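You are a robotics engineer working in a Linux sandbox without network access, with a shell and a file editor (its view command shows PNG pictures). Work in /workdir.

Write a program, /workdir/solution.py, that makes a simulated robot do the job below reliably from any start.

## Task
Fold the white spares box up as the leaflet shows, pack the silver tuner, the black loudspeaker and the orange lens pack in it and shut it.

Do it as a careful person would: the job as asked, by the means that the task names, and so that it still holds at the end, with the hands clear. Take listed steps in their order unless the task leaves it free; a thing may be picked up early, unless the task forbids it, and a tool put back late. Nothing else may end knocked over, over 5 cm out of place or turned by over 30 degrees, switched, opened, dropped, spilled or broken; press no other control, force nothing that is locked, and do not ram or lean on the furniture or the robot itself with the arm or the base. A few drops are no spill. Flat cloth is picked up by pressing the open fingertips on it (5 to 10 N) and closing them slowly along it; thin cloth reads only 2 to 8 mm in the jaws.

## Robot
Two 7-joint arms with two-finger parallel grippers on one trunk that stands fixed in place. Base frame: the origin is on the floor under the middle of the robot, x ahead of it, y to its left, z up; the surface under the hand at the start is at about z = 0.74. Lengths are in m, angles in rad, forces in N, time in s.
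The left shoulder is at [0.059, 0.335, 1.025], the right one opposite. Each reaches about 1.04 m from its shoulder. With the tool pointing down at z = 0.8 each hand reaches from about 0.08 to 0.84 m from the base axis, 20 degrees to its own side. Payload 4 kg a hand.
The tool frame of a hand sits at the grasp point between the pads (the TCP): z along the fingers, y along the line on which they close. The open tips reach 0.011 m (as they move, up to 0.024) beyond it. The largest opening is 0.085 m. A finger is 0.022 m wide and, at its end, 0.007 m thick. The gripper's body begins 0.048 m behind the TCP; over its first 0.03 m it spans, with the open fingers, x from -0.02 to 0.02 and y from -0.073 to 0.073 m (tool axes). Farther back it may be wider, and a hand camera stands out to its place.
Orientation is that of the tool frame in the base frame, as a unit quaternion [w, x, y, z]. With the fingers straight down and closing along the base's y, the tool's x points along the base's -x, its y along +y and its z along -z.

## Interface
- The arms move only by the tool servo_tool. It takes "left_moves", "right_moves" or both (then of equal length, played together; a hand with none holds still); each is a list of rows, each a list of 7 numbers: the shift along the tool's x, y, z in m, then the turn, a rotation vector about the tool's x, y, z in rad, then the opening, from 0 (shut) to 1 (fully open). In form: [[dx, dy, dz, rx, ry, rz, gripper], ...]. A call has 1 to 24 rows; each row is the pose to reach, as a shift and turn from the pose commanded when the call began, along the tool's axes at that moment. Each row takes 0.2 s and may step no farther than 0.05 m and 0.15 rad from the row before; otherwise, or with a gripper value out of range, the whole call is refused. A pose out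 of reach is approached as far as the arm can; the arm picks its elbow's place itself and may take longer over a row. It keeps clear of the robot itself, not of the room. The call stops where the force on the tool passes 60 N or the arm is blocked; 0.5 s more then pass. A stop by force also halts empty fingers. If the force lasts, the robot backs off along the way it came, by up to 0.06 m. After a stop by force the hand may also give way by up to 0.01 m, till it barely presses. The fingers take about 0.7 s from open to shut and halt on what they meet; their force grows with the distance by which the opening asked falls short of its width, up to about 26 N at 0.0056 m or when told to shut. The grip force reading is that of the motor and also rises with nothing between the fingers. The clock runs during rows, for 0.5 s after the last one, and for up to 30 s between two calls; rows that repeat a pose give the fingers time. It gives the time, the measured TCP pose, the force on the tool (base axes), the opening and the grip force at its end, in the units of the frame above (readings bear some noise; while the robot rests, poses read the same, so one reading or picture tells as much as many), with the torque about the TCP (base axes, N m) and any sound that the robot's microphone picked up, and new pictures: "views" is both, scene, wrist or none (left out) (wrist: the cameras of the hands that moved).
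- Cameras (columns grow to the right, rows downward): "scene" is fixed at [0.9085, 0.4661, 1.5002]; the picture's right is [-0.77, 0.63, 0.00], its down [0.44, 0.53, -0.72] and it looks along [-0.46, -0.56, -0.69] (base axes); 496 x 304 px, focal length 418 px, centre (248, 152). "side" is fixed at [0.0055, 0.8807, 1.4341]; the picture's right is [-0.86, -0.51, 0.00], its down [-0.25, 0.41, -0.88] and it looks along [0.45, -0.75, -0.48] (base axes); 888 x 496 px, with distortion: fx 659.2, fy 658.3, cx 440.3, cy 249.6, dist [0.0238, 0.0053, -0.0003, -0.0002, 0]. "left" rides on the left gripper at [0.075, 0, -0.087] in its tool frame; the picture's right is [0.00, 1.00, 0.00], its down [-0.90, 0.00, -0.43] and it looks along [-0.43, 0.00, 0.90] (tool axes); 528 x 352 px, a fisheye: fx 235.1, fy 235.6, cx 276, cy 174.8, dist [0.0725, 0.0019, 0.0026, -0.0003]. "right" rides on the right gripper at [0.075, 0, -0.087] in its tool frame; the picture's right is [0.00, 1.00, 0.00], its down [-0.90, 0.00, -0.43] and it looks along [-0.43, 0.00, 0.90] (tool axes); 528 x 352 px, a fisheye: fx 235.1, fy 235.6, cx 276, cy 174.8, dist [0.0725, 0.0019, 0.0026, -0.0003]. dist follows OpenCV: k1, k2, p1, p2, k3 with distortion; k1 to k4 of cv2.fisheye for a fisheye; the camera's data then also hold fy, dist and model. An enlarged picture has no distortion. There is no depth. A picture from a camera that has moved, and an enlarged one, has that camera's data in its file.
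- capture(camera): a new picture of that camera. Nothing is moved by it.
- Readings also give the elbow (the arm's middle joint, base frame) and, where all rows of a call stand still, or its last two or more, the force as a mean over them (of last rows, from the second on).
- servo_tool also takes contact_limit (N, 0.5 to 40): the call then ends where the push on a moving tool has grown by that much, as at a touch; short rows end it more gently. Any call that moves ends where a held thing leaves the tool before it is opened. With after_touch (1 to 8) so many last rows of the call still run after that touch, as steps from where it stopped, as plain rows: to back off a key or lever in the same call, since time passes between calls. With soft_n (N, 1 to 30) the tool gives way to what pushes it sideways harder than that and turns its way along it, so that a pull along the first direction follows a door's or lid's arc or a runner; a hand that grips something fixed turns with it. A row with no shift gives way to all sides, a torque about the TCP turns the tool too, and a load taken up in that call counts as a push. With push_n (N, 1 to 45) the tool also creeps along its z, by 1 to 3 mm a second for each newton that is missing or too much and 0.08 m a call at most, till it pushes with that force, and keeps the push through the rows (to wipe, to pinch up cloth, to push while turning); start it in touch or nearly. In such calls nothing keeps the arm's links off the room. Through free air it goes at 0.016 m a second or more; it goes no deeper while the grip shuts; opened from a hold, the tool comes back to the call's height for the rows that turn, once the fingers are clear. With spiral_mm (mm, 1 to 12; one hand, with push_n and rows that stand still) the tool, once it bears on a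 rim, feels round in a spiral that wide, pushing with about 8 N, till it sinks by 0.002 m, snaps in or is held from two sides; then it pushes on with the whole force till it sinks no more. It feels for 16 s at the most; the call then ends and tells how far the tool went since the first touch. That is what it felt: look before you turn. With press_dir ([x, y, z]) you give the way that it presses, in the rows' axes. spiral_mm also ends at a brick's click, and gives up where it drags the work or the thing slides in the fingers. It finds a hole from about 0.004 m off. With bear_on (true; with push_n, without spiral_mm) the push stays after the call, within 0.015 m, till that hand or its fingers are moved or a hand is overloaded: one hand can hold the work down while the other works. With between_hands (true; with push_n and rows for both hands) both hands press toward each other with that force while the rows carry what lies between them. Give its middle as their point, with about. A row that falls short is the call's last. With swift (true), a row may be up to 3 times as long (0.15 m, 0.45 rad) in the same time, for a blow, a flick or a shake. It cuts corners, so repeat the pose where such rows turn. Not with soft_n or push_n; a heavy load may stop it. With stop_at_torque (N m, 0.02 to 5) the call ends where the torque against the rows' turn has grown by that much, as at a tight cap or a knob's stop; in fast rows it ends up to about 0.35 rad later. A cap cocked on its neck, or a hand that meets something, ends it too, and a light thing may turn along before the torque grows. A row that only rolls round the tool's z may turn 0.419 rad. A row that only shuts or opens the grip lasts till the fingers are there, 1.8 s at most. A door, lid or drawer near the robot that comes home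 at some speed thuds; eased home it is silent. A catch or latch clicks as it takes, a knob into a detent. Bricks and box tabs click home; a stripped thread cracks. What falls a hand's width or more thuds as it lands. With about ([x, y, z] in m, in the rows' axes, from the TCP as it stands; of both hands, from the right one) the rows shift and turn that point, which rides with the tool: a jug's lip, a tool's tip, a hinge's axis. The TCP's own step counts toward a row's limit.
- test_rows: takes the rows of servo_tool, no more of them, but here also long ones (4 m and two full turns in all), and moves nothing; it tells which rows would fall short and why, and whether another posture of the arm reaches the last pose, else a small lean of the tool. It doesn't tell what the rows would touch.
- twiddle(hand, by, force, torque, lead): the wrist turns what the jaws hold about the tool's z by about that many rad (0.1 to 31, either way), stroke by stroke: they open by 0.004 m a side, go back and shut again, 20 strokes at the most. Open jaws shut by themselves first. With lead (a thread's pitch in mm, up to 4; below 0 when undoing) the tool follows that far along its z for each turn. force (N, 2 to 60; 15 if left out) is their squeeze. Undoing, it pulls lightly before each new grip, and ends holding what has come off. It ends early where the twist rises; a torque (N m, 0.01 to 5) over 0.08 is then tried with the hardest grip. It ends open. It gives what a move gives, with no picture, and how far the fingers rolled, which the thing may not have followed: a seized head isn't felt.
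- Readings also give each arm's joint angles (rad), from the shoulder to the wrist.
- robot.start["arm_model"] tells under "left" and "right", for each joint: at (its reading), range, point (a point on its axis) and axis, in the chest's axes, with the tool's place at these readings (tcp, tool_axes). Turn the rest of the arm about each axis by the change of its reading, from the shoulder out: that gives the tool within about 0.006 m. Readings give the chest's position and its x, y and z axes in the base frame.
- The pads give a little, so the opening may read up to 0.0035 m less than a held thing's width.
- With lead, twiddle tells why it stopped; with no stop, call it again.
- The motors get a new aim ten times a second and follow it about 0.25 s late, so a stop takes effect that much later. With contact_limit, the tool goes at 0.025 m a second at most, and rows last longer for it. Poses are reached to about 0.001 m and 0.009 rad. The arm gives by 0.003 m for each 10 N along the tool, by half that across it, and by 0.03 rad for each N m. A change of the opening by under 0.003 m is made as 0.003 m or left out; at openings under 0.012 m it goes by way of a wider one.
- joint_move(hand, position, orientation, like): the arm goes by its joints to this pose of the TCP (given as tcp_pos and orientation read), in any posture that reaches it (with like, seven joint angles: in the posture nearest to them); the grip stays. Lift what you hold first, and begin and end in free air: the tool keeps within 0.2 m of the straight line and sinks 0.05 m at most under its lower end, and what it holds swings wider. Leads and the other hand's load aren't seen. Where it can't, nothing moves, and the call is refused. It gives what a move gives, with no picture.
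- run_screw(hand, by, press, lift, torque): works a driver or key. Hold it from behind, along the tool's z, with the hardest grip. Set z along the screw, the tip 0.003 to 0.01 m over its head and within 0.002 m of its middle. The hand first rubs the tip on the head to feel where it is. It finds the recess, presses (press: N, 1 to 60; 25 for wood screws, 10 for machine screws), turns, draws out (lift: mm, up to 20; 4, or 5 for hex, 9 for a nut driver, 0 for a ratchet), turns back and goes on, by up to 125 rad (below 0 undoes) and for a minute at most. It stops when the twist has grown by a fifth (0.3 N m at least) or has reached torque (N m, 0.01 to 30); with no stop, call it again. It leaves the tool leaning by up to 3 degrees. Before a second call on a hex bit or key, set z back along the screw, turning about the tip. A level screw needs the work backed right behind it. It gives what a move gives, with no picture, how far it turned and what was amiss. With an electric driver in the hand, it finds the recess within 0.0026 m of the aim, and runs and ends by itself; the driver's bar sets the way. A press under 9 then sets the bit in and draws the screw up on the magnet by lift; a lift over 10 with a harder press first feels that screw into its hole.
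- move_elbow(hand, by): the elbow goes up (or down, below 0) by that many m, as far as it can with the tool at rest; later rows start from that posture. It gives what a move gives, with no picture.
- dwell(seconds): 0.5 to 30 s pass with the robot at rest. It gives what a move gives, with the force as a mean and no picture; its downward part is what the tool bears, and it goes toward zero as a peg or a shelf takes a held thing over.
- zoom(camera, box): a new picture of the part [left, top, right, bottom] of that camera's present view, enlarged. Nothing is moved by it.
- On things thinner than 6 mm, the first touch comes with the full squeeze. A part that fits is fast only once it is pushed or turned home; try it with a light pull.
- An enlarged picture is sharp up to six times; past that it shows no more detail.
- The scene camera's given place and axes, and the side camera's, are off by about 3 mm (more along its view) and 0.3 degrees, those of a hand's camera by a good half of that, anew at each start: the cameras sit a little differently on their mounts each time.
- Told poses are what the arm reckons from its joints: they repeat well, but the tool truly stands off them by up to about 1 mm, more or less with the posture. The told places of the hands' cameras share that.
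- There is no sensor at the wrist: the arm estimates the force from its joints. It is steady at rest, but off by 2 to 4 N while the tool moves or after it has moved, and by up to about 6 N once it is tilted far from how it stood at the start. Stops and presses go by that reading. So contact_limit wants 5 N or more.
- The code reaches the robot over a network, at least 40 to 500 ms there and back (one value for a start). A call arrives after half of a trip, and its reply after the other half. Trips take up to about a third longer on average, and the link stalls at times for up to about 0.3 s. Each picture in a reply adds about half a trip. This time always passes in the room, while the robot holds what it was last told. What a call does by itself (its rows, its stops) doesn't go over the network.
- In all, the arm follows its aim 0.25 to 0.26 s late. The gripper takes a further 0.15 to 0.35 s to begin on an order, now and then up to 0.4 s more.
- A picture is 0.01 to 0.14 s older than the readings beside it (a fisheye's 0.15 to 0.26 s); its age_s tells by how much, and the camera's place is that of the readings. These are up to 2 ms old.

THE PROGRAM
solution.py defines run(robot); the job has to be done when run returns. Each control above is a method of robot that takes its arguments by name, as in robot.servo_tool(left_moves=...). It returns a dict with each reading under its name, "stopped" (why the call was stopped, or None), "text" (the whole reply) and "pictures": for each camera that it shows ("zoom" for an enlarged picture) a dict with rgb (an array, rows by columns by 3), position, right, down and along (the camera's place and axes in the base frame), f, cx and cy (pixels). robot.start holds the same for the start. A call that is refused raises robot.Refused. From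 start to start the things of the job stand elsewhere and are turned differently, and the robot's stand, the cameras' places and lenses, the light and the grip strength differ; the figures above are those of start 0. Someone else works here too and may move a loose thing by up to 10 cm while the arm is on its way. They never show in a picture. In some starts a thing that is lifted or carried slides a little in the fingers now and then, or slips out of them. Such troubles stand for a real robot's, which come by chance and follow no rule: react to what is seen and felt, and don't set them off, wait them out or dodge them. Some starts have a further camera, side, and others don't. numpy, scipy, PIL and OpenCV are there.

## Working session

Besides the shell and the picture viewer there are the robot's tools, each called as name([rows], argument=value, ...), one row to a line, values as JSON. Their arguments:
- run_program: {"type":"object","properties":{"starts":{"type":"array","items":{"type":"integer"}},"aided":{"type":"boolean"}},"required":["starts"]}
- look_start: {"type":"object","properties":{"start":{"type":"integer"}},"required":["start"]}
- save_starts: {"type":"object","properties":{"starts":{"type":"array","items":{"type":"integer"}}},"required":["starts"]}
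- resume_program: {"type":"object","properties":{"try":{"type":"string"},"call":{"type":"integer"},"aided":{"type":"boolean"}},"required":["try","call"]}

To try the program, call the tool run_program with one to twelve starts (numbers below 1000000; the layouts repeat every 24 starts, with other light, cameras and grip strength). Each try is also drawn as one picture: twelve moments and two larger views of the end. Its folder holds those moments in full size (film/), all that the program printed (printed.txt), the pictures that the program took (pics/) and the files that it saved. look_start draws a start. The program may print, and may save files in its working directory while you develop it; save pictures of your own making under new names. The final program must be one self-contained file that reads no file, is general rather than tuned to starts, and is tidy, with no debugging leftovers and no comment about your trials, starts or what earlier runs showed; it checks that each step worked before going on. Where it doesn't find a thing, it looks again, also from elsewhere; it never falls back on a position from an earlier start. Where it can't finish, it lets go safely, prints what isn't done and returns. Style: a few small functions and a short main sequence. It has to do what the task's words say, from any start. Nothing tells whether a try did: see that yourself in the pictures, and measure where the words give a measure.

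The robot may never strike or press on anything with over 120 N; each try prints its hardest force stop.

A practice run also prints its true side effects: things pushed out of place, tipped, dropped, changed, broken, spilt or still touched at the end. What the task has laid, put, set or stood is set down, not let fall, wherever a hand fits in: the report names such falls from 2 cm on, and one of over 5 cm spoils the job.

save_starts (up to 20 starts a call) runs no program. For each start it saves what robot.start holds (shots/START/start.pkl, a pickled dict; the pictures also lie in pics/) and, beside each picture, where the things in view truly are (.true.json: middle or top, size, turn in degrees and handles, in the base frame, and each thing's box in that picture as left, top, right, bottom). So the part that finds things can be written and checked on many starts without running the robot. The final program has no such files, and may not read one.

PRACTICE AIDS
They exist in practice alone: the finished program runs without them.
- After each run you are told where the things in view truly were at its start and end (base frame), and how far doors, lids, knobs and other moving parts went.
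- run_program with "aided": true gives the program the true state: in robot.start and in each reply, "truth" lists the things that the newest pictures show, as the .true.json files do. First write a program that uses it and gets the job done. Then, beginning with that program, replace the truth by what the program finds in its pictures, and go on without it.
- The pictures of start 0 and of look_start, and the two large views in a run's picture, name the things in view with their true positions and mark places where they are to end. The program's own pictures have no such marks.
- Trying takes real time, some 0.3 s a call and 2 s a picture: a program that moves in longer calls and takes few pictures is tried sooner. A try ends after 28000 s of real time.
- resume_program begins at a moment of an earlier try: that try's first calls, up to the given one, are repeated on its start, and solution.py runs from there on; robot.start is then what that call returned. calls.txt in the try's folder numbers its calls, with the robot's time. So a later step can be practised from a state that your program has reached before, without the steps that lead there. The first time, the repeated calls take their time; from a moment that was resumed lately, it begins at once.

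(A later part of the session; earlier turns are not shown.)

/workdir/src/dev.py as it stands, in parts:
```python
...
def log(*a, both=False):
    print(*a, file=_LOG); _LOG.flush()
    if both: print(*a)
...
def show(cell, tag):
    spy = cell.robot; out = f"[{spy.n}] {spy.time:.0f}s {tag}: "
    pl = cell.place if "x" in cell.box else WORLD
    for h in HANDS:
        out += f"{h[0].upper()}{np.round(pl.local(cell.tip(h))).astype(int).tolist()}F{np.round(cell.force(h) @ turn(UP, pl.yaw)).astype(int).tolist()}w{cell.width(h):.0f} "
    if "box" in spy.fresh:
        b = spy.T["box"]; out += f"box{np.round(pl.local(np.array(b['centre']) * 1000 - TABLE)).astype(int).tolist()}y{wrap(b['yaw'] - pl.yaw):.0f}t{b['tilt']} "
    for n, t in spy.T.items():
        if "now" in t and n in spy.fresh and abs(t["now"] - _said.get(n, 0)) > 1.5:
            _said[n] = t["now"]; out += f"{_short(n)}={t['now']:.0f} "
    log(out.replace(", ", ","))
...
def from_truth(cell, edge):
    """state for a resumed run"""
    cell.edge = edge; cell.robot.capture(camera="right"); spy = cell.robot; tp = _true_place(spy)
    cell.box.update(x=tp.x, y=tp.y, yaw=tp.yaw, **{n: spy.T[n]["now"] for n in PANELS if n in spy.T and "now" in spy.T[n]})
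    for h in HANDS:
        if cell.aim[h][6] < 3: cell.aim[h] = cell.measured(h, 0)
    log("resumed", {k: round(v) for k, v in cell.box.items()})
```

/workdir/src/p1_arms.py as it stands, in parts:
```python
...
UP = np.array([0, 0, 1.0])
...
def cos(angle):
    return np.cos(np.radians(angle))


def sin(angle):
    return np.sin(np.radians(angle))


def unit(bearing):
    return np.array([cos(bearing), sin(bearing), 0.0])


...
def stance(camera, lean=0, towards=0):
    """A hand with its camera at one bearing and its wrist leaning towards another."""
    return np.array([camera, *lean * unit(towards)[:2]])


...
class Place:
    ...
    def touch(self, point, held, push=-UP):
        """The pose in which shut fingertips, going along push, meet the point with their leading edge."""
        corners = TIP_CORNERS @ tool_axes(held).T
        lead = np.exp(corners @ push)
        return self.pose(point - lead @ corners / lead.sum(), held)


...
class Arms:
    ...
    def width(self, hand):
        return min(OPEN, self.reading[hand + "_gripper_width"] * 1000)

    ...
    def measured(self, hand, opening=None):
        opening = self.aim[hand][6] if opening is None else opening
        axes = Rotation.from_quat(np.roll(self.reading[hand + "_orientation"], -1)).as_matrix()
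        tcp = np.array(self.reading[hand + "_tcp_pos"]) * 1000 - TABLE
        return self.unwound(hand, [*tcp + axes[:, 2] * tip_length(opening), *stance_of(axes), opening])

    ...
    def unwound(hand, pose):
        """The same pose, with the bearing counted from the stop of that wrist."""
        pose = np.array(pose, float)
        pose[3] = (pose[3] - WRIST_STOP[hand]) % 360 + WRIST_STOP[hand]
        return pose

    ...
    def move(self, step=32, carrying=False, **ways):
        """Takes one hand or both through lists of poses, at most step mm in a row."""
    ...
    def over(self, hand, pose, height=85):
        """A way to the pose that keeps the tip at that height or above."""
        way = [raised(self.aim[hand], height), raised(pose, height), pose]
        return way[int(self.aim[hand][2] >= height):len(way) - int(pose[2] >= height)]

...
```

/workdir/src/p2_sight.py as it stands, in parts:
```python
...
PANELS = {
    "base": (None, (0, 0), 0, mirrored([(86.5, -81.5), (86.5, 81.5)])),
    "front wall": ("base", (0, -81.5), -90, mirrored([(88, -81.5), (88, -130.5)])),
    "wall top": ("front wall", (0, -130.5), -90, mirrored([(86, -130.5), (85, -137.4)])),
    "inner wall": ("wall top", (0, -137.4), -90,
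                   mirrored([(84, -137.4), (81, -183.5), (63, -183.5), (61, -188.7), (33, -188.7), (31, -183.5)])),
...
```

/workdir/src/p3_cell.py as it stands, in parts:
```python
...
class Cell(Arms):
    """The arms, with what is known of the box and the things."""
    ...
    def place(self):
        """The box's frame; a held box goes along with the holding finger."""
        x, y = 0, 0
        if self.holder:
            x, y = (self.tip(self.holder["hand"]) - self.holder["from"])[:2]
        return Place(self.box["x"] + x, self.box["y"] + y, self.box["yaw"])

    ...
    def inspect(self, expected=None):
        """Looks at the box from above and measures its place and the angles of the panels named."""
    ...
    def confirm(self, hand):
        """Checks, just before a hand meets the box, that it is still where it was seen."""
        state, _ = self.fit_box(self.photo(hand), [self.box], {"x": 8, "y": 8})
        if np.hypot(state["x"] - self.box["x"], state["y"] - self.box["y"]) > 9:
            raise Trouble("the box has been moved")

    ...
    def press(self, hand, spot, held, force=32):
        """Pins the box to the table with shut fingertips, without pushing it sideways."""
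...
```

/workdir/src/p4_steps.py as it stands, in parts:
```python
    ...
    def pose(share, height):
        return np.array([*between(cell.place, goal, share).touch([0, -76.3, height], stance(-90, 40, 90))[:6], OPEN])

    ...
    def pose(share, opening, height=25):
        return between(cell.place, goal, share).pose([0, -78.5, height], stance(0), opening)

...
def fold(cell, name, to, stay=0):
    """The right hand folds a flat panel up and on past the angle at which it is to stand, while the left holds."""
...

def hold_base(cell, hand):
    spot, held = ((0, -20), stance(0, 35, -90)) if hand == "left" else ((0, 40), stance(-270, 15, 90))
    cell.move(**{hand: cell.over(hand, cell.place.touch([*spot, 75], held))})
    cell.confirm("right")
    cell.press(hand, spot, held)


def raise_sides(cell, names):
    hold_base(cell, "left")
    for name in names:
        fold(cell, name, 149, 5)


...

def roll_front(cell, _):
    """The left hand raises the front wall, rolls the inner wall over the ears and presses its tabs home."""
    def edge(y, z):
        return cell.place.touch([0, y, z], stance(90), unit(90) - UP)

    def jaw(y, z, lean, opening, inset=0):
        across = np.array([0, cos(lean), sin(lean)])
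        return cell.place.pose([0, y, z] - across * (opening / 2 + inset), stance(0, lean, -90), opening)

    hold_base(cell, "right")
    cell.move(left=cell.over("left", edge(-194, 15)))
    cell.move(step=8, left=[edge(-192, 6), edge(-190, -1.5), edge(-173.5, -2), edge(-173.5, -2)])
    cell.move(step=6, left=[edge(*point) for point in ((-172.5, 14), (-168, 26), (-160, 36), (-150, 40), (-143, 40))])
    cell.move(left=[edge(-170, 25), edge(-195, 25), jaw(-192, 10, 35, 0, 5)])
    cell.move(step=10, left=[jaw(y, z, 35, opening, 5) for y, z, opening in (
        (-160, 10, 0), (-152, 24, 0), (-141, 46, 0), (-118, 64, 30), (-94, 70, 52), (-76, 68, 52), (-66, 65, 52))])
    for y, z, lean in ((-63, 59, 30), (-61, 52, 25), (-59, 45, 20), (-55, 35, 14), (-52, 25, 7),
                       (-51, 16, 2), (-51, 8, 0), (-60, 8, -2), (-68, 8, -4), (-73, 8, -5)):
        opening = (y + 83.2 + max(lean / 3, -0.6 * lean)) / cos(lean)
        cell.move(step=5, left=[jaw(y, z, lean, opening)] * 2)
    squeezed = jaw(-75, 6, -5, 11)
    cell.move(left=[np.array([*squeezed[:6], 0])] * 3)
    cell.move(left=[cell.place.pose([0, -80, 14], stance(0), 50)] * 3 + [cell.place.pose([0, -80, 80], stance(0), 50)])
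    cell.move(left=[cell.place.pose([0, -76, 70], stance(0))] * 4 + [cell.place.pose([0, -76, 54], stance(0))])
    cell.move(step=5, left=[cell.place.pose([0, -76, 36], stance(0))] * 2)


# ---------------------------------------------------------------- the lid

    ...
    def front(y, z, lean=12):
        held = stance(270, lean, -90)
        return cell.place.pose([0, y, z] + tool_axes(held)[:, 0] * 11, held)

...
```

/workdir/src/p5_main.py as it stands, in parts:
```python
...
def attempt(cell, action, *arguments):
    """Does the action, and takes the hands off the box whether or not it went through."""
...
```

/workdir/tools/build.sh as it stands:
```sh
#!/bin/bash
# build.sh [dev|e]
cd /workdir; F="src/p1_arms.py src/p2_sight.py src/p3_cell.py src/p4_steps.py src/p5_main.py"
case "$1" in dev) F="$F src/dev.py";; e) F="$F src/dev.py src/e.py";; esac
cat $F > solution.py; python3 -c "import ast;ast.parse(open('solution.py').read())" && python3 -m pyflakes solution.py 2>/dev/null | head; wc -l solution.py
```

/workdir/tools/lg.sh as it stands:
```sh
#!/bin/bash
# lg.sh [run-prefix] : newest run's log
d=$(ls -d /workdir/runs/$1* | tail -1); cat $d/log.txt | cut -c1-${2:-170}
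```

resume_program(try="071_start1", call=85, aided=true)

```text
start 1: the program ran to its end; ended at 242 s after 27 calls; force stops 0; side effects: none; picture: runs/074_start1/film.png
truly, at the start (base frame, m): white spares box middle [0.618, -0.093, 0.741], turned 133.0 degrees; silver tuner middle [0.617, 0.163, 0.748], turned 37.0 degrees; white spares box inside top [0.617, -0.094, 0.743], turned 133.0 degrees; black loudspeaker middle [0.713, 0.167, 0.749], turned 62.0 degrees; orange lens pack middle [0.5, 0.091, 0.75], turned -46.0 degrees; black panel frame middle [0.516, 0.415, 0.744], turned -90.0 degrees; white spares box right front ear middle [0.622, 0.062, 0.741], turned to -0.0 degrees (shut 90.0, open 0.0); white spares box right back ear middle [0.465, -0.083, 0.741], turned to 0.0 degrees (shut 90.0, open 0.0); white spares box right lid wing middle [0.395, -0.162, 0.741], turned to 0.0 degrees (shut 90.0, open 0.0); white spares box right side middle [0.543, -0.011, 0.741], turned to 0.0 degrees (shut 90.0, open 0.0); white spares box back wall middle [0.54, -0.165, 0.741], turned to -0.0 degrees (shut 90.0, open 0.0); white spares box lid middle [0.466, -0.234, 0.741], turned to 0.0 degrees (shut 90.0, open 0.0); small diffuser middle [0.696, 0.405, 0.761], turned -90.0 degrees; white spares box lid flap middle [0.396, -0.299, 0.741], turned to 0.0 degrees (shut 90.0, open 0.0); white spares box left lid wing middle [0.533, -0.31, 0.741], turned to 0.0 degrees (shut 90.0, open 0.0); white spares box left back ear middle [0.616, -0.246, 0.741], turned to 0.0 degrees (shut 90.0, open 0.0)
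truly, at the end (base frame, m): white spares box middle [0.561, -0.173, 0.741], turned -179.0 degrees; silver tuner middle [0.617, 0.163, 0.748], turned 37.0 degrees; white spares box inside top [0.561, -0.175, 0.743], turned -179.0 degrees; black loudspeaker middle [0.713, 0.167, 0.749], turned 62.0 degrees; orange lens pack middle [0.5, 0.091, 0.75], turned -46.0 degrees; white spares box inner wall middle [0.56, -0.087, 0.795], turned to 50.2 degrees (shut 90.0, open 0.0); white spares box wall top middle [0.56, -0.063, 0.784], turned to 56.6 degrees (shut 90.0, open 0.0); white spares box front wall middle [0.56, -0.077, 0.761], turned to 52.2 degrees (shut 90.0, open 0.0); white spares box left front ear middle [0.618, -0.093, 0.767], turned to 87.1 degrees (shut 90.0, open 0.0); white spares box right front ear middle [0.501, -0.096, 0.767], turned to 90.2 degrees (shut 90.0, open 0.0); white spares box right back ear middle [0.501, -0.254, 0.767], turned to 86.2 degrees (shut 90.0, open 0.0); white spares box left back ear middle [0.621, -0.252, 0.767], turned to 88.6 degrees (shut 90.0, open 0.0); white spares box right side middle [0.473, -0.174, 0.766], turned to 87.4 degrees (shut 90.0, open 0.0); white spares box left side middle [0.648, -0.173, 0.766], turned to 87.4 degrees (shut 90.0, open 0.0); white spares box back wall middle [0.561, -0.28, 0.742], turned to 0.2 degrees (shut 90.0, open 0.0); white spares box lid middle [0.562, -0.381, 0.742], turned to -0.3 degrees (shut 90.0, open 0.0)
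truly, parts that move: white spares box right front ear turns from 90 (shut) to 0 (open) degrees: -0 at the start, -0 to 93 on the way, 90.2 at the end; white spares box right back ear turns from 90 (shut) to 0 (open) degrees: 0 at the start, 0 to 86.2 on the way, 86.2 at the end; white spares box right lid wing turns from 90 (shut) to 0 (open) degrees: 0 at the start, 0 to 0 on the way, 0 at the end; white spares box right side turns from 90 (shut) to 0 (open) degrees: 0 at the start, 0 to 90.5 on the way, 87.4 at the end; white spares box back wall turns from 90 (shut) to 0 (open) degrees: -0 at the start, -0 to 0.3 on the way, 0.2 at the end; white spares box lid turns from 90 (shut) to 0 (open) degrees: 0 at the start, -0.3 to 0 on the way, -0.3 at the end; white spares box lid flap turns from 90 (shut) to 0 (open) degrees: 0 at the start, 0 to 0 on the way, 0 at the end; white spares box left lid wing turns from 90 (shut) to 0 (open) degrees: 0 at the start, 0 to 0 on the way, 0 at the end
```

```bash
cd /workdir && sh tools/lg.sh | tail -n +9
```

```text
[9] 203s roll_front:730: L[-1,-195,0]F[2,-13,3]w0 R[2,29,4]F[0,1,31]w0 box[1,1,1]y0t0 
[10] 206s roll_front:731: L[-1,-156,43]F[-1,-5,-3]w0 R[2,29,4]F[0,2,31]w0 box[0,1,1]y-1t0 IW=21 WT=52 FW=4 
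[11] 210s roll_front:732: L[-2,-196,9]F[1,1,-2]w0 R[2,29,4]F[0,2,30]w0 box[0,1,1]y-1t0 IW=8 WT=23 FW=1 
[12] 215s roll_front:733: L[-1,-90,52]F[-1,-1,1]w53 R[2,29,4]F[0,1,31]w0 box[0,1,1]y-1t0 IW=18 WT=52 FW=77 
[13] 216s roll_front:738: L[-1,-77,55]F[1,-1,0]w35 R[2,29,4]F[0,1,31]w0 box[0,1,1]y-1t0 WT=59 FW=82 
[14] 218s roll_front:738: L[-1,-73,51]F[2,0,3]w34 R[2,29,4]F[0,1,31]w0 box[0,1,1]y-1t0 IW=21 WT=65 FW=84 FFE=90 
[15] 220s roll_front:738: L[-1,-71,45]F[1,0,3]w33 R[2,29,4]F[0,1,31]w0 box[0,1,1]y-1t0 WT=80 NS=87 FS=87 
[16] 221s roll_front:738: L[-1,-69,37]F[1,1,3]w33 R[2,29,4]F[0,1,31]w0 box[0,1,1]y-1t0 WT=95 NS=90 FW=90 FFE=93 NFE=93 FS=90 
[17] 223s roll_front:738: L[-2,-66,30]F[0,-2,4]w33 R[2,29,4]F[0,1,31]w0 box[0,1,1]y-1t0 IW=26 WT=98 
[18] 224s roll_front:738: L[-2,-65,23]F[1,-2,5]w34 R[2,29,4]F[0,1,31]w0 box[0,1,1]y-1t0 IW=37 
[19] 226s roll_front:738: L[-2,-66,15]F[0,-3,4]w33 R[2,29,4]F[0,1,31]w0 box[0,1,1]y-1t0 IW=47 
[20] 227s roll_front:738: L[-2,-70,13]F[-1,1,1]w26 R[2,29,4]F[0,1,31]w0 box[0,1,1]y-1t0 IW=58 FFE=91 NFE=91 
[21] 229s roll_front:738: L[-2,-71,13]F[-2,3,0]w23 R[2,29,4]F[0,1,31]w0 box[0,1,1]y-1t0 IW=72 WT=89 
[22] 231s roll_front:738: L[-2,-72,13]F[-2,4,-1]w22 R[2,29,4]F[1,1,31]w0 box[1,1,1]y0t0 IW=81 WT=82 
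[23] 232s roll_front:740: L[-2,-73,14]F[1,2,2]w20 R[2,29,4]F[0,1,31]w0 box[1,0,1]y0t0 IW=88 WT=77 
[24] 235s roll_front:741: L[-1,-80,81]F[-2,0,-1]w50 R[2,29,4]F[1,1,31]w0 box[1,0,1]y0t0 IW=50 WT=56 NS=87 FW=52 FFE=87 NFE=89 FS=87 
[25] 238s roll_front:742: L[-2,-76,55]F[0,-1,-2]w0 R[2,29,4]F[0,1,31]w0 box[0,0,1]y0t0 IW=55 WT=62 
[26] 239s roll_front:743: L[-2,-74,51]F[6,-5,15]w0 R[2,29,4]F[0,1,30]w0 box[0,0,1]y0t0 IW=58 NS=90 FFE=91 NFE=93 FS=90 
[27] 242s let_go:575: L[-2,-74,91]F[1,-1,-2]w0 R[3,29,89]F[-1,3,1]w0 box[0,0,1]y0t0 IW=50 WT=57 NS=87 FFE=87 NFE=90 FS=87 
```

```bash
cd /workdir && sed -n 100,106p runs/074_start1/calls.txt | cut -c1-100; cat > src/e.py <<'E'
def run(robot):
    cell = Cell(robot); from_truth(cell, 400)
    def jaw(y, z, lean, opening, inset=0):
        across = np.array([0, cos(lean), sin(lean)])
        return cell.place.pose([0, y, z] - across * (opening / 2 + inset), stance(0, lean, -90), opening)
    cell.aim["left"] = cell.unwound("left", jaw(-51, 8, 0, 32.2))
    def go(y, z, lean, opening=None, n=2):
        opening = (y + 83.2 + max(lean / 3, -0.6 * lean)) / cos(lean) if opening is None else opening
        cell.move(step=5, left=[jaw(y, z, lean, opening)] * n)
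        T = cell.robot.T
        log("      ", y, z, lean, round(opening), "grip", cell.reading["left_grip_force"], [T[k]["now"] for k in ("front wall", "wall top", "inner wall")], "w", cell.width("left"), "lean", cell.measured("left")[3:6].round(1))
    go(-47, 12, 0); go(-47, 6, 0); go(-53, 6, 0); go(-60, 8, -2); go(-64, 10, -3); go(-68, 12, -4); go(-73, 12, -5); go(-73, 8, -5, 8, 3)
E
sh tools/build.sh e
```

```text
100 219.8 s servo_tool
101 221.2 s servo_tool
102 222.7 s servo_tool
103 224.2 s servo_tool
104 225.7 s servo_tool
105 227.1 s servo_tool
106 229.0 s servo_tool
956 solution.py
```

resume_program(try="074_start1", call=104, aided=true)

```text
start 1: the program ran to its end; ended at 239 s after 9 calls; force stops 0; side effects: sb box is still touched; sb box front is still touched; sb box inner is still touched; picture: runs/075_start1/film.png
truly, at the start (base frame, m): white spares box middle [0.618, -0.093, 0.741], turned 133.0 degrees; silver tuner middle [0.617, 0.163, 0.748], turned 37.0 degrees; white spares box inside top [0.617, -0.094, 0.743], turned 133.0 degrees; black loudspeaker middle [0.713, 0.167, 0.749], turned 62.0 degrees; orange lens pack middle [0.5, 0.091, 0.75], turned -46.0 degrees; black panel frame middle [0.516, 0.415, 0.744], turned -90.0 degrees; white spares box right front ear middle [0.622, 0.062, 0.741], turned to -0.0 degrees (shut 90.0, open 0.0); white spares box right back ear middle [0.465, -0.083, 0.741], turned to 0.0 degrees (shut 90.0, open 0.0); white spares box right lid wing middle [0.395, -0.162, 0.741], turned to 0.0 degrees (shut 90.0, open 0.0); white spares box right side middle [0.543, -0.011, 0.741], turned to 0.0 degrees (shut 90.0, open 0.0); white spares box back wall middle [0.54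, -0.165, 0.741], turned to -0.0 degrees (shut 90.0, open 0.0); white spares box lid middle [0.466, -0.234, 0.741], turned to 0.0 degrees (shut 90.0, open 0.0); small diffuser middle [0.696, 0.405, 0.761], turned -90.0 degrees; white spares box lid flap middle [0.396, -0.299, 0.741], turned to 0.0 degrees (shut 90.0, open 0.0); white spares box left lid wing middle [0.533, -0.31, 0.741], turned to 0.0 degrees (shut 90.0, open 0.0); white spares box left back ear middle [0.616, -0.246, 0.741], turned to 0.0 degrees (shut 90.0, open 0.0)
truly, at the end (base frame, m): white spares box middle [0.561, -0.173, 0.741], turned -180.0 degrees; silver tuner middle [0.617, 0.163, 0.748], turned 37.0 degrees; white spares box inside top [0.561, -0.175, 0.743], turned -180.0 degrees; black loudspeaker middle [0.713, 0.167, 0.749], turned 62.0 degrees; orange lens pack middle [0.5, 0.091, 0.75], turned -46.0 degrees; white spares box inner wall middle [0.56, -0.099, 0.769], turned to 109.8 degrees (shut 90.0, open 0.0); white spares box front wall middle [0.56, -0.092, 0.766], turned to 90.5 degrees (shut 90.0, open 0.0); white spares box wall top middle [0.56, -0.095, 0.792], turned to 68.6 degrees (shut 90.0, open 0.0); white spares box left front ear middle [0.618, -0.095, 0.767], turned to 90.4 degrees (shut 90.0, open 0.0); white spares box right front ear middle [0.502, -0.096, 0.767], turned to 90.6 degrees (shut 90.0, open 0.0); white spares box right back ear middle [0.502, -0.254, 0.767], turned to 86.2 degrees (shut 90.0, open 0.0); white spares box back wall middle [0.562, -0.28, 0.742], turned to 0.4 degrees (shut 90.0, open 0.0); white spares box left back ear middle [0.621, -0.252, 0.767], turned to 88.6 degrees (shut 90.0, open 0.0); white spares box right side middle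 [0.473, -0.174, 0.766], turned to 88.3 degrees (shut 90.0, open 0.0); white spares box left side middle [0.648, -0.173, 0.766], turned to 88.3 degrees (shut 90.0, open 0.0); white spares box lid middle [0.562, -0.381, 0.742], turned to -0.4 degrees (shut 90.0, open 0.0)
truly, parts that move: white spares box right front ear turns from 90 (shut) to 0 (open) degrees: -0 at the start, -0 to 93 on the way, 90.6 at the end; white spares box right back ear turns from 90 (shut) to 0 (open) degrees: 0 at the start, 0 to 86.2 on the way, 86.2 at the end; white spares box right lid wing turns from 90 (shut) to 0 (open) degrees: 0 at the start, 0 to 0 on the way, 0 at the end; white spares box right side turns from 90 (shut) to 0 (open) degrees: 0 at the start, 0 to 90.5 on the way, 88.3 at the end; white spares box back wall turns from 90 (shut) to 0 (open) degrees: -0 at the start, -0 to 0.5 on the way, 0.4 at the end; white spares box lid turns from 90 (shut) to 0 (open) degrees: 0 at the start, -0.4 to 0 on the way, -0.4 at the end; white spares box lid flap turns from 90 (shut) to 0 (open) degrees: 0 at the start, 0 to 0 on the way, 0 at the end; white spares box left lid wing turns from 90 (shut) to 0 (open) degrees: 0 at the start, 0 to 0 on the way, 0 at the end
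```

```bash
cd /workdir && sh tools/lg.sh | tail -n +2
```

```text
[2] 228s go:953: L[-2,-64,14]F[-1,0,0]w37 R[2,29,5]F[1,1,31]w0 box[0,0,1]y-0t0 IW=44 WT=97 FW=90 FFE=91 NFE=91 NBE=86 FBE=89 NS=90 FS=90 
       -47 12 0 36 grip 1.1 [90.4, 97.3, 43.7] w 36.900000000000006 lean [181.   -0.3  -0. ]
[3] 229s go:953: L[-1,-64,8]F[-1,1,0]w37 R[2,29,5]F[0,1,31]w0 box[0,0,1]y-0t0 IW=46 
       -47 6 0 36 grip 1.9 [90.4, 97.6, 45.9] w 37.199999999999996 lean [180.9  -0.3  -0. ]
[4] 231s go:953: L[-1,-67,5]F[-1,4,-3]w32 R[1,29,5]F[0,1,31]w0 box[0,0,1]y-0t0 IW=55 FW=89 
       -53 6 0 30 grip 3.0 [88.6, 97.1, 54.8] w 31.9 lean [ 1.808e+02 -3.000e-01  1.000e-01]
[5] 232s go:953: L[0,-72,6]F[1,5,-3]w26 R[2,28,5]F[0,1,30]w0 box[1,-1,1]y1t0 IW=67 WT=93 
       -60 8 -2 24 grip 9.5 [88.8, 93.3, 67.1] w 26.4 lean [ 1.811e+02 -1.000e-01 -1.400e+00]
[6] 234s go:953: L[0,-74,9]F[1,4,-3]w24 R[2,28,5]F[0,1,30]w0 box[1,-1,1]y1t0 IW=76 WT=87 
       -64 10 -3 21 grip 7.0 [88.7, 87.1, 76.2] w 23.900000000000002 lean [180.7   0.   -2.5]
[7] 235s go:953: L[0,-76,10]F[0,4,-9]w20 R[1,28,4]F[0,1,30]w0 box[1,-1,1]y1t0 IW=93 WT=76 NS=89 FS=89 
       -68 12 -4 18 grip 9.2 [89.6, 75.8, 92.9] w 19.900000000000002 lean [180.9   0.   -3.3]
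[8] 237s go:953: L[0,-80,12]F[4,1,-7]w13 R[1,28,4]F[0,1,30]w0 box[1,-1,1]y1t0 IW=109 WT=70 
       -73 12 -5 13 grip 3.5 [89.9, 69.5, 108.8] w 13.100000000000001 lean [181.    0.   -4.8]
[9] 239s go:953: L[-2,-79,12]F[5,-5,0]w13 R[1,28,4]F[0,1,30]w0 box[0,-1,1]y-0t0 FW=90 
       -73 8 -5 8 grip 13.6 [90.5, 68.6, 109.7] w 12.7 lean [181.   -0.2  -4.4]
```

```bash
cd /workdir
python3 - <<'E'
p='src/p4_steps.py'; s=open(p).read()
a=s.index("    for y, z, lean in"); b=s.index("    cell.move(left=[cell.place.pose([0, -80, 14]")
s=s[:a]+'''    for y, z, lean in ((-63, 59, 30), (-60, 48, 22), (-55, 35, 14), (-48, 24, 6), (-45, 14, 2), (-46, 6, 0),
                       (-53, 6, 0), (-60, 8, -2), (-64, 10, -3), (-68, 12, -4), (-73, 12, -5)):
        opening = (y + 83.2 + max(lean / 3, -0.6 * lean)) / cos(lean)
        cell.move(step=5, left=[jaw(y, z, lean, opening)] * 2)
    for z in (11, 3):
        cell.move(step=3, left=[np.array([*jaw(-76, z, -5, 11)[:6], 0])] * 3)
'''+s[b:]
open(p,'w').write(s)
p='src/dev.py'; s=open(p).read()
s=s.replace('''w{cell.width(h):.0f} "''','''w{cell.width(h):.0f}" + (f"g{cell.reading[h + '_grip_force']:.0f} " if cell.width(h) > 2 and cell.reading[h + '_grip_force'] > 3 else " ")''')
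open(p,'w').write(s)
E
cat > src/e.py <<'E'
def run(robot):
    cell = Cell(robot); from_truth(cell, 400); cell.mounting["right"] = np.array([0.45, -0.32, 1.6])
    cell.inspect()
    attempt(cell, roll_front, None)
    log(cell.sounds)
    cell.box.update({"front wall": 90, "wall top": 88, "inner wall": 90, **{n: 90 for n in PANELS if "ear" in n.split() or "side" in n}})
    cell.inspect({"front wall": 90})
E
sh tools/build.sh e
```

```text
951 solution.py
```

resume_program(try="071_start1", call=85, aided=true)

```text
start 1: the program ran to its end; ended at 249 s after 32 calls; force stops 0; side effects: none; picture: runs/076_start1/film.png
truly, at the start (base frame, m): white spares box middle [0.618, -0.093, 0.741], turned 133.0 degrees; silver tuner middle [0.617, 0.163, 0.748], turned 37.0 degrees; white spares box inside top [0.617, -0.094, 0.743], turned 133.0 degrees; black loudspeaker middle [0.713, 0.167, 0.749], turned 62.0 degrees; orange lens pack middle [0.5, 0.091, 0.75], turned -46.0 degrees; black panel frame middle [0.516, 0.415, 0.744], turned -90.0 degrees; white spares box right front ear middle [0.622, 0.062, 0.741], turned to -0.0 degrees (shut 90.0, open 0.0); white spares box right back ear middle [0.465, -0.083, 0.741], turned to 0.0 degrees (shut 90.0, open 0.0); white spares box right lid wing middle [0.395, -0.162, 0.741], turned to 0.0 degrees (shut 90.0, open 0.0); white spares box right side middle [0.543, -0.011, 0.741], turned to 0.0 degrees (shut 90.0, open 0.0); white spares box back wall middle [0.54, -0.165, 0.741], turned to -0.0 degrees (shut 90.0, open 0.0); white spares box lid middle [0.466, -0.234, 0.741], turned to 0.0 degrees (shut 90.0, open 0.0); small diffuser middle [0.696, 0.405, 0.761], turned -90.0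 degrees; white spares box lid flap middle [0.396, -0.299, 0.741], turned to 0.0 degrees (shut 90.0, open 0.0); white spares box left lid wing middle [0.533, -0.31, 0.741], turned to 0.0 degrees (shut 90.0, open 0.0); white spares box left back ear middle [0.616, -0.246, 0.741], turned to 0.0 degrees (shut 90.0, open 0.0)
truly, at the end (base frame, m): white spares box middle [0.561, -0.173, 0.741], turned -179.0 degrees; silver tuner middle [0.617, 0.163, 0.748], turned 37.0 degrees; white spares box inside top [0.561, -0.175, 0.743], turned -179.0 degrees; black loudspeaker middle [0.713, 0.167, 0.749], turned 62.0 degrees; orange lens pack middle [0.5, 0.091, 0.75], turned -46.0 degrees; white spares box wall top middle [0.559, -0.061, 0.784], turned to 32.1 degrees (shut 90.0, open 0.0); white spares box inner wall middle [0.56, -0.082, 0.797], turned to 71.4 degrees (shut 90.0, open 0.0); white spares box right back ear middle [0.501, -0.254, 0.767], turned to 86.2 degrees (shut 90.0, open 0.0); white spares box left back ear middle [0.622, -0.251, 0.767], turned to 88.6 degrees (shut 90.0, open 0.0); white spares box front wall middle [0.559, -0.076, 0.761], turned to 51.7 degrees (shut 90.0, open 0.0); white spares box right side middle [0.473, -0.174, 0.766], turned to 87.4 degrees (shut 90.0, open 0.0); white spares box back wall middle [0.562, -0.279, 0.742], turned to 0.3 degrees (shut 90.0, open 0.0); white spares box left front ear middle [0.618, -0.093, 0.767], turned to 87.1 degrees (shut 90.0, open 0.0); white spares box right front ear middle [0.501, -0.095, 0.767], turned to 90.1 degrees (shut 90.0, open 0.0); white spares box left side middle [0.648, -0.172, 0.766], turned to 87.4 degrees (shut 90.0, open 0.0); white spares box lid middle [0.563, -0.38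, 0.742], turned to -0.3 degrees (shut 90.0, open 0.0)
truly, parts that move: white spares box right front ear turns from 90 (shut) to 0 (open) degrees: -0 at the start, -0 to 93.9 on the way, 90.1 at the end; white spares box right back ear turns from 90 (shut) to 0 (open) degrees: 0 at the start, 0 to 86.2 on the way, 86.2 at the end; white spares box right lid wing turns from 90 (shut) to 0 (open) degrees: 0 at the start, 0 to 0 on the way, 0 at the end; white spares box right side turns from 90 (shut) to 0 (open) degrees: 0 at the start, 0 to 90 on the way, 87.4 at the end; white spares box back wall turns from 90 (shut) to 0 (open) degrees: -0 at the start, -0 to 0.6 on the way, 0.3 at the end; white spares box lid turns from 90 (shut) to 0 (open) degrees: 0 at the start, -0.4 to 0 on the way, -0.3 at the end; white spares box lid flap turns from 90 (shut) to 0 (open) degrees: 0 at the start, 0 to 0 on the way, 0 at the end; white spares box left lid wing turns from 90 (shut) to 0 (open) degrees: 0 at the start, 0 to 0 on the way, 0 at the end
```

```bash
cd /workdir && sh tools/lg.sh | tail -n +10 | sed 's/ R\[.*t0//'
```

```text
[10] 206s roll_front:731: L[-2,-157,41]F[1,-4,0]w0 IW=48 WT=27 FW=4 
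[11] 210s roll_front:732: L[-1,-196,8]F[1,2,-3]w0 IW=21 WT=11 FW=1 
[12] 214s roll_front:733: L[-1,-90,52]F[1,-2,1]w53 IW=41 WT=25 FW=83 
[13] 216s roll_front:738: L[-1,-76,56]F[1,-1,1]w36 IW=43 FW=89 FFE=90 
[14] 217s roll_front:738: L[-1,-72,48]F[1,2,3]w34 IW=53 WT=41 FFE=94 NFE=94 
[15] 219s roll_front:738: L[-1,-66,42]F[1,2,9]w35 IW=74 FW=91 
[16] 221s roll_front:738: L[-1,-64,33]F[2,-3,12]w42g6 IW=92 WT=38 FS=84 
[17] 223s roll_front:738: L[-1,-64,25]F[3,-5,14]w45g11 IW=101 NS=85 FFE=91 NFE=91 
[18] 225s roll_front:738: L[-1,-64,17]F[4,-7,14]w47g12 IW=107 WT=40 
[19] 226s roll_front:738: L[-1,-65,16]F[3,-1,10]w46g9 IW=111 FW=89 FFE=90 NFE=90 FS=86 
[20] 228s roll_front:738: L[-2,-67,15]F[-2,3,3]w43g8 IW=115 WT=45 NS=87 
[21] 229s roll_front:738: L[-1,-69,16]F[-2,3,0]w36g10 IW=122 WT=50 
[22] 231s roll_front:738: L[-1,-75,16]F[0,-1,0]w18 IW=120 WT=48 FS=88 
[23] 232s roll_front:738: L[-1,-77,15]F[-2,1,-1]w14g8 IW=122 WT=52 
   > stopped in row 2 (left hand): the held thing left the tool; the commanded pose is now the measured one
[25] 235s roll_front:740: L[-1,-79,12]F[-3,3,-2]w11g23 IW=120 WT=59 
[26] 237s roll_front:740: L[-1,-79,12]F[-2,-1,10]w12g23 
[27] 239s roll_front:741: L[1,-80,79]F[-1,-1,-1]w50 IW=71 WT=32 FW=52 FFE=87 
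[28] 241s roll_front:742: L[1,-76,54]F[1,-1,0]w0 IW=84 WT=36 FW=50 
[29] 243s roll_front:743: L[0,-74,51]F[6,-3,19]w0 IW=86 NS=90 FW=52 FFE=92 NFE=93 FS=90 
[30] 245s let_go:575: L[1,-72,89]F[0,-2,-4]w0 IW=71 WT=32 NS=87 FFE=87 NFE=90 FS=87 

[31] 249s inspect:487: L[1,-268,152]F[0,0,-4]w0 
[32] FIT inspect:489 q0.65 at 562.2,-170.7,180.3 err 1.4,2.3,-0.3 FW 33(52) 
```

```bash
cd /workdir && cat > src/e.py <<'E'
def run(robot):
    cell = Cell(robot); from_truth(cell, 400)
    def jaw(y, z, lean, opening, inset=0):
        across = np.array([0, cos(lean), sin(lean)])
        return cell.place.pose([0, y, z] - across * (opening / 2 + inset), stance(0, lean, -90), opening)
    cell.aim["left"] = cell.unwound("left", jaw(-73, 12, -5, 13.25))
    def go(y, z, lean, opening=None, n=2, shut=False):
        opening = (y + 83.2 + max(lean / 3, -0.6 * lean)) / cos(lean) if opening is None else opening
        p = jaw(y, z, lean, opening)
        if shut: p[6] = 0
        cell.move(step=3, left=[p] * n)
        T = cell.robot.T
        log("      ", y, z, lean, round(opening), [T[k]["now"] for k in ("front wall", "wall top", "inner wall")], "w", round(cell.width("left"), 1))
    go(-69, 20, -4); go(-69, 12, -4); go(-69, 4, -4); go(-69, 20, -4); go(-69, 4, -4); go(-73, 4, -5); go(-76, 6, -5, 11, 3, True); go(-76, 0, -5, 11, 3, True)
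    cell.move(left=[cell.place.pose([0, -80, 14], stance(0), 50)] * 3 + [cell.place.pose([0, -80, 80], stance(0), 50)])
E
sh tools/build.sh e
```

```text
959 solution.py
```

resume_program(try="076_start1", call=108, aided=true)

```text
start 1: the program ran to its end; ended at 251 s after 11 calls; force stops 0; side effects: sb box is still touched; picture: runs/077_start1/film.png
truly, at the start (base frame, m): white spares box middle [0.618, -0.093, 0.741], turned 133.0 degrees; silver tuner middle [0.617, 0.163, 0.748], turned 37.0 degrees; white spares box inside top [0.617, -0.094, 0.743], turned 133.0 degrees; black loudspeaker middle [0.713, 0.167, 0.749], turned 62.0 degrees; orange lens pack middle [0.5, 0.091, 0.75], turned -46.0 degrees; black panel frame middle [0.516, 0.415, 0.744], turned -90.0 degrees; white spares box right front ear middle [0.622, 0.062, 0.741], turned to -0.0 degrees (shut 90.0, open 0.0); white spares box right back ear middle [0.465, -0.083, 0.741], turned to 0.0 degrees (shut 90.0, open 0.0); white spares box right lid wing middle [0.395, -0.162, 0.741], turned to 0.0 degrees (shut 90.0, open 0.0); white spares box right side middle [0.543, -0.011, 0.741], turned to 0.0 degrees (shut 90.0, open 0.0); white spares box back wall middle [0.54, -0.165, 0.741], turned to -0.0 degrees (shut 90.0, open 0.0); white spares box lid middle [0.466, -0.234, 0.741], turned to 0.0 degrees (shut 90.0, open 0.0); small diffuser middle [0.696, 0.405, 0.761], turned -90.0 degrees; white spares box lid flap middle [0.396, -0.299, 0.741], turned to 0.0 degrees (shut 90.0, open 0.0); white spares box left lid wing middle [0.533, -0.31, 0.741], turned to 0.0 degrees (shut 90.0, open 0.0); white spares box left back ear middle [0.616, -0.246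, 0.741], turned to 0.0 degrees (shut 90.0, open 0.0)
truly, at the end (base frame, m): white spares box middle [0.56, -0.163, 0.741], turned -179.0 degrees; silver tuner middle [0.617, 0.163, 0.748], turned 37.0 degrees; white spares box inside top [0.56, -0.165, 0.743], turned -179.0 degrees; black loudspeaker middle [0.713, 0.167, 0.749], turned 62.0 degrees; orange lens pack middle [0.5, 0.091, 0.75], turned -46.0 degrees; white spares box inner wall middle [0.558, -0.073, 0.797], turned to 72.7 degrees (shut 90.0, open 0.0); white spares box back wall middle [0.563, -0.27, 0.741], turned to 0.0 degrees (shut 90.0, open 0.0); white spares box right back ear middle [0.502, -0.245, 0.767], turned to 86.0 degrees (shut 90.0, open 0.0); white spares box wall top middle [0.558, -0.051, 0.784], turned to 31.0 degrees (shut 90.0, open 0.0); white spares box left back ear middle [0.623, -0.241, 0.767], turned to 88.5 degrees (shut 90.0, open 0.0); white spares box front wall middle [0.558, -0.067, 0.761], turned to 52.1 degrees (shut 90.0, open 0.0); white spares box right front ear middle [0.5, -0.086, 0.767], turned to 88.4 degrees (shut 90.0, open 0.0); white spares box left front ear middle [0.617, -0.082, 0.767], turned to 87.0 degrees (shut 90.0, open 0.0); white spares box right side middle [0.473, -0.166, 0.766], turned to 87.4 degrees (shut 90.0, open 0.0); white spares box left side middle [0.648, -0.161, 0.766], turned to 87.4 degrees (shut 90.0, open 0.0); white spares box lid middle [0.566, -0.37, 0.742], turned to -0.0 degrees (shut 90.0, open 0.0)
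truly, parts that move: white spares box right front ear turns from 90 (shut) to 0 (open) degrees: -0 at the start, -0 to 93.9 on the way, 88.4 at the end; white spares box right back ear turns from 90 (shut) to 0 (open) degrees: 0 at the start, 0 to 86.2 on the way, 86 at the end; white spares box right lid wing turns from 90 (shut) to 0 (open) degrees: 0 at the start, 0 to 0 on the way, 0 at the end; white spares box right side turns from 90 (shut) to 0 (open) degrees: 0 at the start, 0 to 88.2 on the way, 87.4 at the end; white spares box back wall turns from 90 (shut) to 0 (open) degrees: -0 at the start, -0 to 1.3 on the way, 0 at the end; white spares box lid turns from 90 (shut) to 0 (open) degrees: 0 at the start, -0.3 to 0 on the way, -0 at the end; white spares box lid flap turns from 90 (shut) to 0 (open) degrees: 0 at the start, 0 to 0 on the way, 0 at the end; white spares box left lid wing turns from 90 (shut) to 0 (open) degrees: 0 at the start, 0 to 0 on the way, 0 at the end
```

```bash
cd /workdir && sh tools/lg.sh | tail -n +2 | sed 's/ R\[.*t0//'
```

```text
[2] 234s go:955: L[0,-77,19]F[-3,3,-2]w18 IW=119 WT=49 FW=90 FFE=90 NFE=90 NBE=86 FBE=89 NS=88 FS=88 
       -69 20 -4 17 [90.0, 48.9, 119.2] w 18.1
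[3] 236s go:955: L[-1,-77,14]F[1,3,1]w18 IW=122 
       -69 12 -4 17 [90.4, 47.9, 121.7] w 18.1
[4] 238s go:955: L[-1,-77,6]F[1,2,-1]w18 
       -69 4 -4 17 [90.5, 48.8, 122.3] w 18.1
[5] 240s go:955: L[1,-77,19]F[1,2,-2]w18 WT=46 
       -69 20 -4 17 [90.2, 45.8, 121.8] w 18.4
[6] 242s go:955: L[-1,-77,5]F[0,2,0]w18 WT=49 
       -69 4 -4 17 [90.4, 48.7, 122.3] w 18.1
[7] 244s go:955: L[-1,-78,4]F[-1,4,-1]w14g4 WT=53 
       -73 4 -5 13 [90.5, 53.2, 121.8] w 14.4
   > stopped in row 2 (left hand): the held thing left the tool; the commanded pose is now the measured one
[9] 247s go:955: L[-1,-80,7]F[-4,-2,-1]w11g24 R[2,29,6]F[3,3,7]w0 box[-1,-1,3]y0t1 WT=59 
       -76 6 -5 11 [90.6, 58.6, 120.7] w 10.8
[10] 249s go:955: L[-1,-80,3]F[-1,-4,3]w11g23 IW=120 
       -76 0 -5 11 [90.5, 59.7, 119.7] w 11.2
[11] 251s run:959: L[1,-79,79]F[0,1,-2]w50 IW=73 WT=31 FW=52 FFE=87 
```

```bash
cd /workdir
python3 - <<'E'
p='src/p4_steps.py'; s=open(p).read()
a=s.index("def roll_front(cell, _):"); b=s.index("# ---------------------------------------------------------------- the lid")
s=s[:a]+'''def astride(cell, y, z, lean, opening, inset=0):
    """The left hand, leaning to the front, with the tip of its inner pad at (y, z) in the middle of the front."""
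    across = np.array([0, cos(lean), sin(lean)])
    return cell.place.pose([0, y, z] - across * (opening / 2 + inset), stance(180, lean, -90), opening)


def crease_wall_top(cell, _):
    """Breaks the crease of the wall top while the front wall is pinned, or the inner wall would bend in its stead."""
    def edge(y, z):
        return cell.place.touch([0, y, z], stance(270), unit(90) - UP)

    hold(cell, "right", (0, -90), stance(-180, 35, 90))
    if cell.box["wall top"] < 15:
        cell.move(left=cell.over("left", edge(-194, 15)))
        cell.move(step=8, left=[edge(-192, 6), edge(-190, -1.5), edge(-173.5, -2), edge(-173.5, -2)])
        cell.move(step=6, left=[edge(*point) for point in ((-172.5, 14), (-168, 26), (-160, 36), (-150, 40), (-143, 40))])
        cell.move(left=[edge(-170, 25), edge(-195, 25)])
    cell.move(left=[astride(cell, -192, max(30, cell.aim["left"][2]), 35, 0, 5), astride(cell, -192, 10, 35, 0, 5)])
    cell.move(step=8, left=[astride(cell, y, z, 35, 0, 5) for y, z in ((-160, 10), (-146, 13), (-136, 17), (-122, 19), (-122, 19))])
    cell.move(left=[astride(cell, -165, 25, 35, 0, 5)])


def roll_front(cell, _):
    """The left hand raises the front wall, rolls the inner wall over the ears and presses its tabs home."""
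    def upright(y, z, opening=0):
        return cell.place.pose([0, y, z], stance(180), opening)

    hold_base(cell, "right")
    cell.move(left=cell.over("left", astride(cell, -165, 25, 35, 0, 5)))
    cell.move(step=12, left=[astride(cell, y, z, 35, opening, 5) for y, z, opening in (
        (-141, 44, 0), (-118, 60, 30), (-94, 68, 52), (-70, 70, 52), (-42, 70, 52))])
    for y, z, lean in ((-40, 56, 25), (-39, 40, 16), (-42, 28, 9), (-45, 16, 3), (-47, 6, 0), (-53, 6, 0),
                       (-60, 8, -2), (-64, 10, -3), (-68, 12, -4), (-73, 11, -5)):
        opening = (y + 83.2 + max(lean / 20, -0.6 * lean)) / cos(lean)
        cell.move(step=5, left=[astride(cell, y, z, lean, opening)] * 2)
    for z in (9, 2):
        cell.move(step=3, left=[np.array([*astride(cell, -76, z, -5, 11)[:6], 0])] * 3)
    cell.move(left=[upright(-80, 14, 50)] * 3 + [upright(-80, 80, 50)])
    cell.move(left=[upright(-76, 70)] * 4 + [upright(-76, 54)])
    cell.move(step=5, left=[upright(-76, 36)] * 2)


'''+s[b:]
a=s.index("def hold_base(cell, hand):"); b=s.index("def raise_sides")
s=s[:a]+'''def hold(cell, hand, spot, held):
    cell.move(**{hand: cell.over(hand, cell.place.touch([*spot, 75], held))})
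    cell.confirm("right")
    cell.press(hand, spot, held)


def hold_base(cell, hand):
    hold(cell, hand, *(((0, -20), stance(0, 35, -90)) if hand == "left" else ((0, 40), stance(-270, 15, 90))))


'''+s[b:]
s=s.replace("fold(cell, name, 149, 5)","fold(cell, name, 163)")
open(p,'w').write(s)
E
cat > src/e.py <<'E'
def run(robot):
    cell = Cell(robot); from_truth(cell, 400); cell.mounting["right"] = np.array([0.45, -0.32, 1.6])
    cell.inspect()
    attempt(cell, crease_wall_top, None)
    cell.box["inner wall"] = 18
    cell.inspect({"wall top": 45})
    attempt(cell, roll_front, None)
    log(cell.sounds)
    cell.box.update({"front wall": 90, "wall top": 88, "inner wall": 90, **{n: 90 for n in PANELS if "ear" in n.split() or "side" in n}})
    cell.inspect({"front wall": 90})
E
sh tools/build.sh e
```

```text
972 solution.py
```

resume_program(try="071_start1", call=85, aided=true)

```text
start 1: the program crashed; ended at 281 s after 46 calls; force stops 0; side effects: none; picture: runs/078_start1/film.png
truly, at the start (base frame, m): white spares box middle [0.618, -0.093, 0.741], turned 133.0 degrees; silver tuner middle [0.617, 0.163, 0.748], turned 37.0 degrees; white spares box inside top [0.617, -0.094, 0.743], turned 133.0 degrees; black loudspeaker middle [0.713, 0.167, 0.749], turned 62.0 degrees; orange lens pack middle [0.5, 0.091, 0.75], turned -46.0 degrees; black panel frame middle [0.516, 0.415, 0.744], turned -90.0 degrees; white spares box right front ear middle [0.622, 0.062, 0.741], turned to -0.0 degrees (shut 90.0, open 0.0); white spares box right back ear middle [0.465, -0.083, 0.741], turned to 0.0 degrees (shut 90.0, open 0.0); white spares box right lid wing middle [0.395, -0.162, 0.741], turned to 0.0 degrees (shut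 90.0, open 0.0); white spares box right side middle [0.543, -0.011, 0.741], turned to 0.0 degrees (shut 90.0, open 0.0); white spares box back wall middle [0.54, -0.165, 0.741], turned to -0.0 degrees (shut 90.0, open 0.0); white spares box lid middle [0.466, -0.234, 0.741], turned to 0.0 degrees (shut 90.0, open 0.0); small diffuser middle [0.696, 0.405, 0.761], turned -90.0 degrees; white spares box lid flap middle [0.396, -0.299, 0.741], turned to 0.0 degrees (shut 90.0, open 0.0); white spares box left lid wing middle [0.533, -0.31, 0.741], turned to 0.0 degrees (shut 90.0, open 0.0); white spares box left back ear middle [0.616, -0.246, 0.741], turned to 0.0 degrees (shut 90.0, open 0.0)
truly, at the end (base frame, m): white spares box middle [0.558, -0.175, 0.741], turned -179.0 degrees; silver tuner middle [0.617, 0.163, 0.748], turned 37.0 degrees; white spares box inside top [0.558, -0.176, 0.743], turned -179.0 degrees; black loudspeaker middle [0.713, 0.167, 0.749], turned 62.0 degrees; orange lens pack middle [0.5, 0.091, 0.75], turned -46.0 degrees; white spares box inner wall middle [0.556, -0.05, 0.773], turned to 7.6 degrees (shut 90.0, open 0.0); white spares box right back ear middle [0.496, -0.256, 0.77], turned to 86.1 degrees (shut 90.0, open 0.0); white spares box wall top middle [0.556, -0.045, 0.746], turned to 93.9 degrees (shut 90.0, open 0.0); white spares box left back ear middle [0.621, -0.253, 0.77], turned to 88.6 degrees (shut 90.0, open 0.0); white spares box right side middle [0.468, -0.176, 0.766], turned to 82.1 degrees (shut 90.0, open 0.0); white spares box front wall middle [0.557, -0.068, 0.742], turned to 1.1 degrees (shut 90.0, open 0.0); white spares box back wall middle [0.559, -0.281, 0.742], turned to 0.1 degrees (shut 90.0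, open 0.0); white spares box left front ear middle [0.618, -0.094, 0.77], turned to 87.0 degrees (shut 90.0, open 0.0); white spares box right front ear middle [0.496, -0.097, 0.77], turned to 90.1 degrees (shut 90.0, open 0.0); white spares box left side middle [0.648, -0.174, 0.766], turned to 81.7 degrees (shut 90.0, open 0.0); white spares box lid middle [0.56, -0.382, 0.742], turned to -0.1 degrees (shut 90.0, open 0.0)
truly, parts that move: white spares box right front ear turns from 90 (shut) to 0 (open) degrees: -0 at the start, -0 to 110.1 on the way, 90.1 at the end; white spares box right back ear turns from 90 (shut) to 0 (open) degrees: 0 at the start, 0 to 86.2 on the way, 86.1 at the end; white spares box right lid wing turns from 90 (shut) to 0 (open) degrees: 0 at the start, 0 to 0 on the way, 0 at the end; white spares box right side turns from 90 (shut) to 0 (open) degrees: 0 at the start, 0 to 82.7 on the way, 82.1 at the end; white spares box back wall turns from 90 (shut) to 0 (open) degrees: -0 at the start, -0.6 to 0.2 on the way, 0.1 at the end; white spares box lid turns from 90 (shut) to 0 (open) degrees: 0 at the start, -0.2 to 0.1 on the way, -0.1 at the end; white spares box lid flap turns from 90 (shut) to 0 (open) degrees: 0 at the start, 0 to 0 on the way, 0 at the end; white spares box left lid wing turns from 90 (shut) to 0 (open) degrees: 0 at the start, 0 to 0 on the way, 0 at the end
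Traceback (most recent call last):
  File "solution.py", line 972, in run
    cell.inspect({"front wall": 90})
    ~~~~~~~~~~~~^^^^^^^^^^^^^^^^^^^^
  File "solution.py", line 496, in inspect
    raise Unfinished("the box cannot be made out")
<run_path>.Unfinished: the box cannot be made out
```

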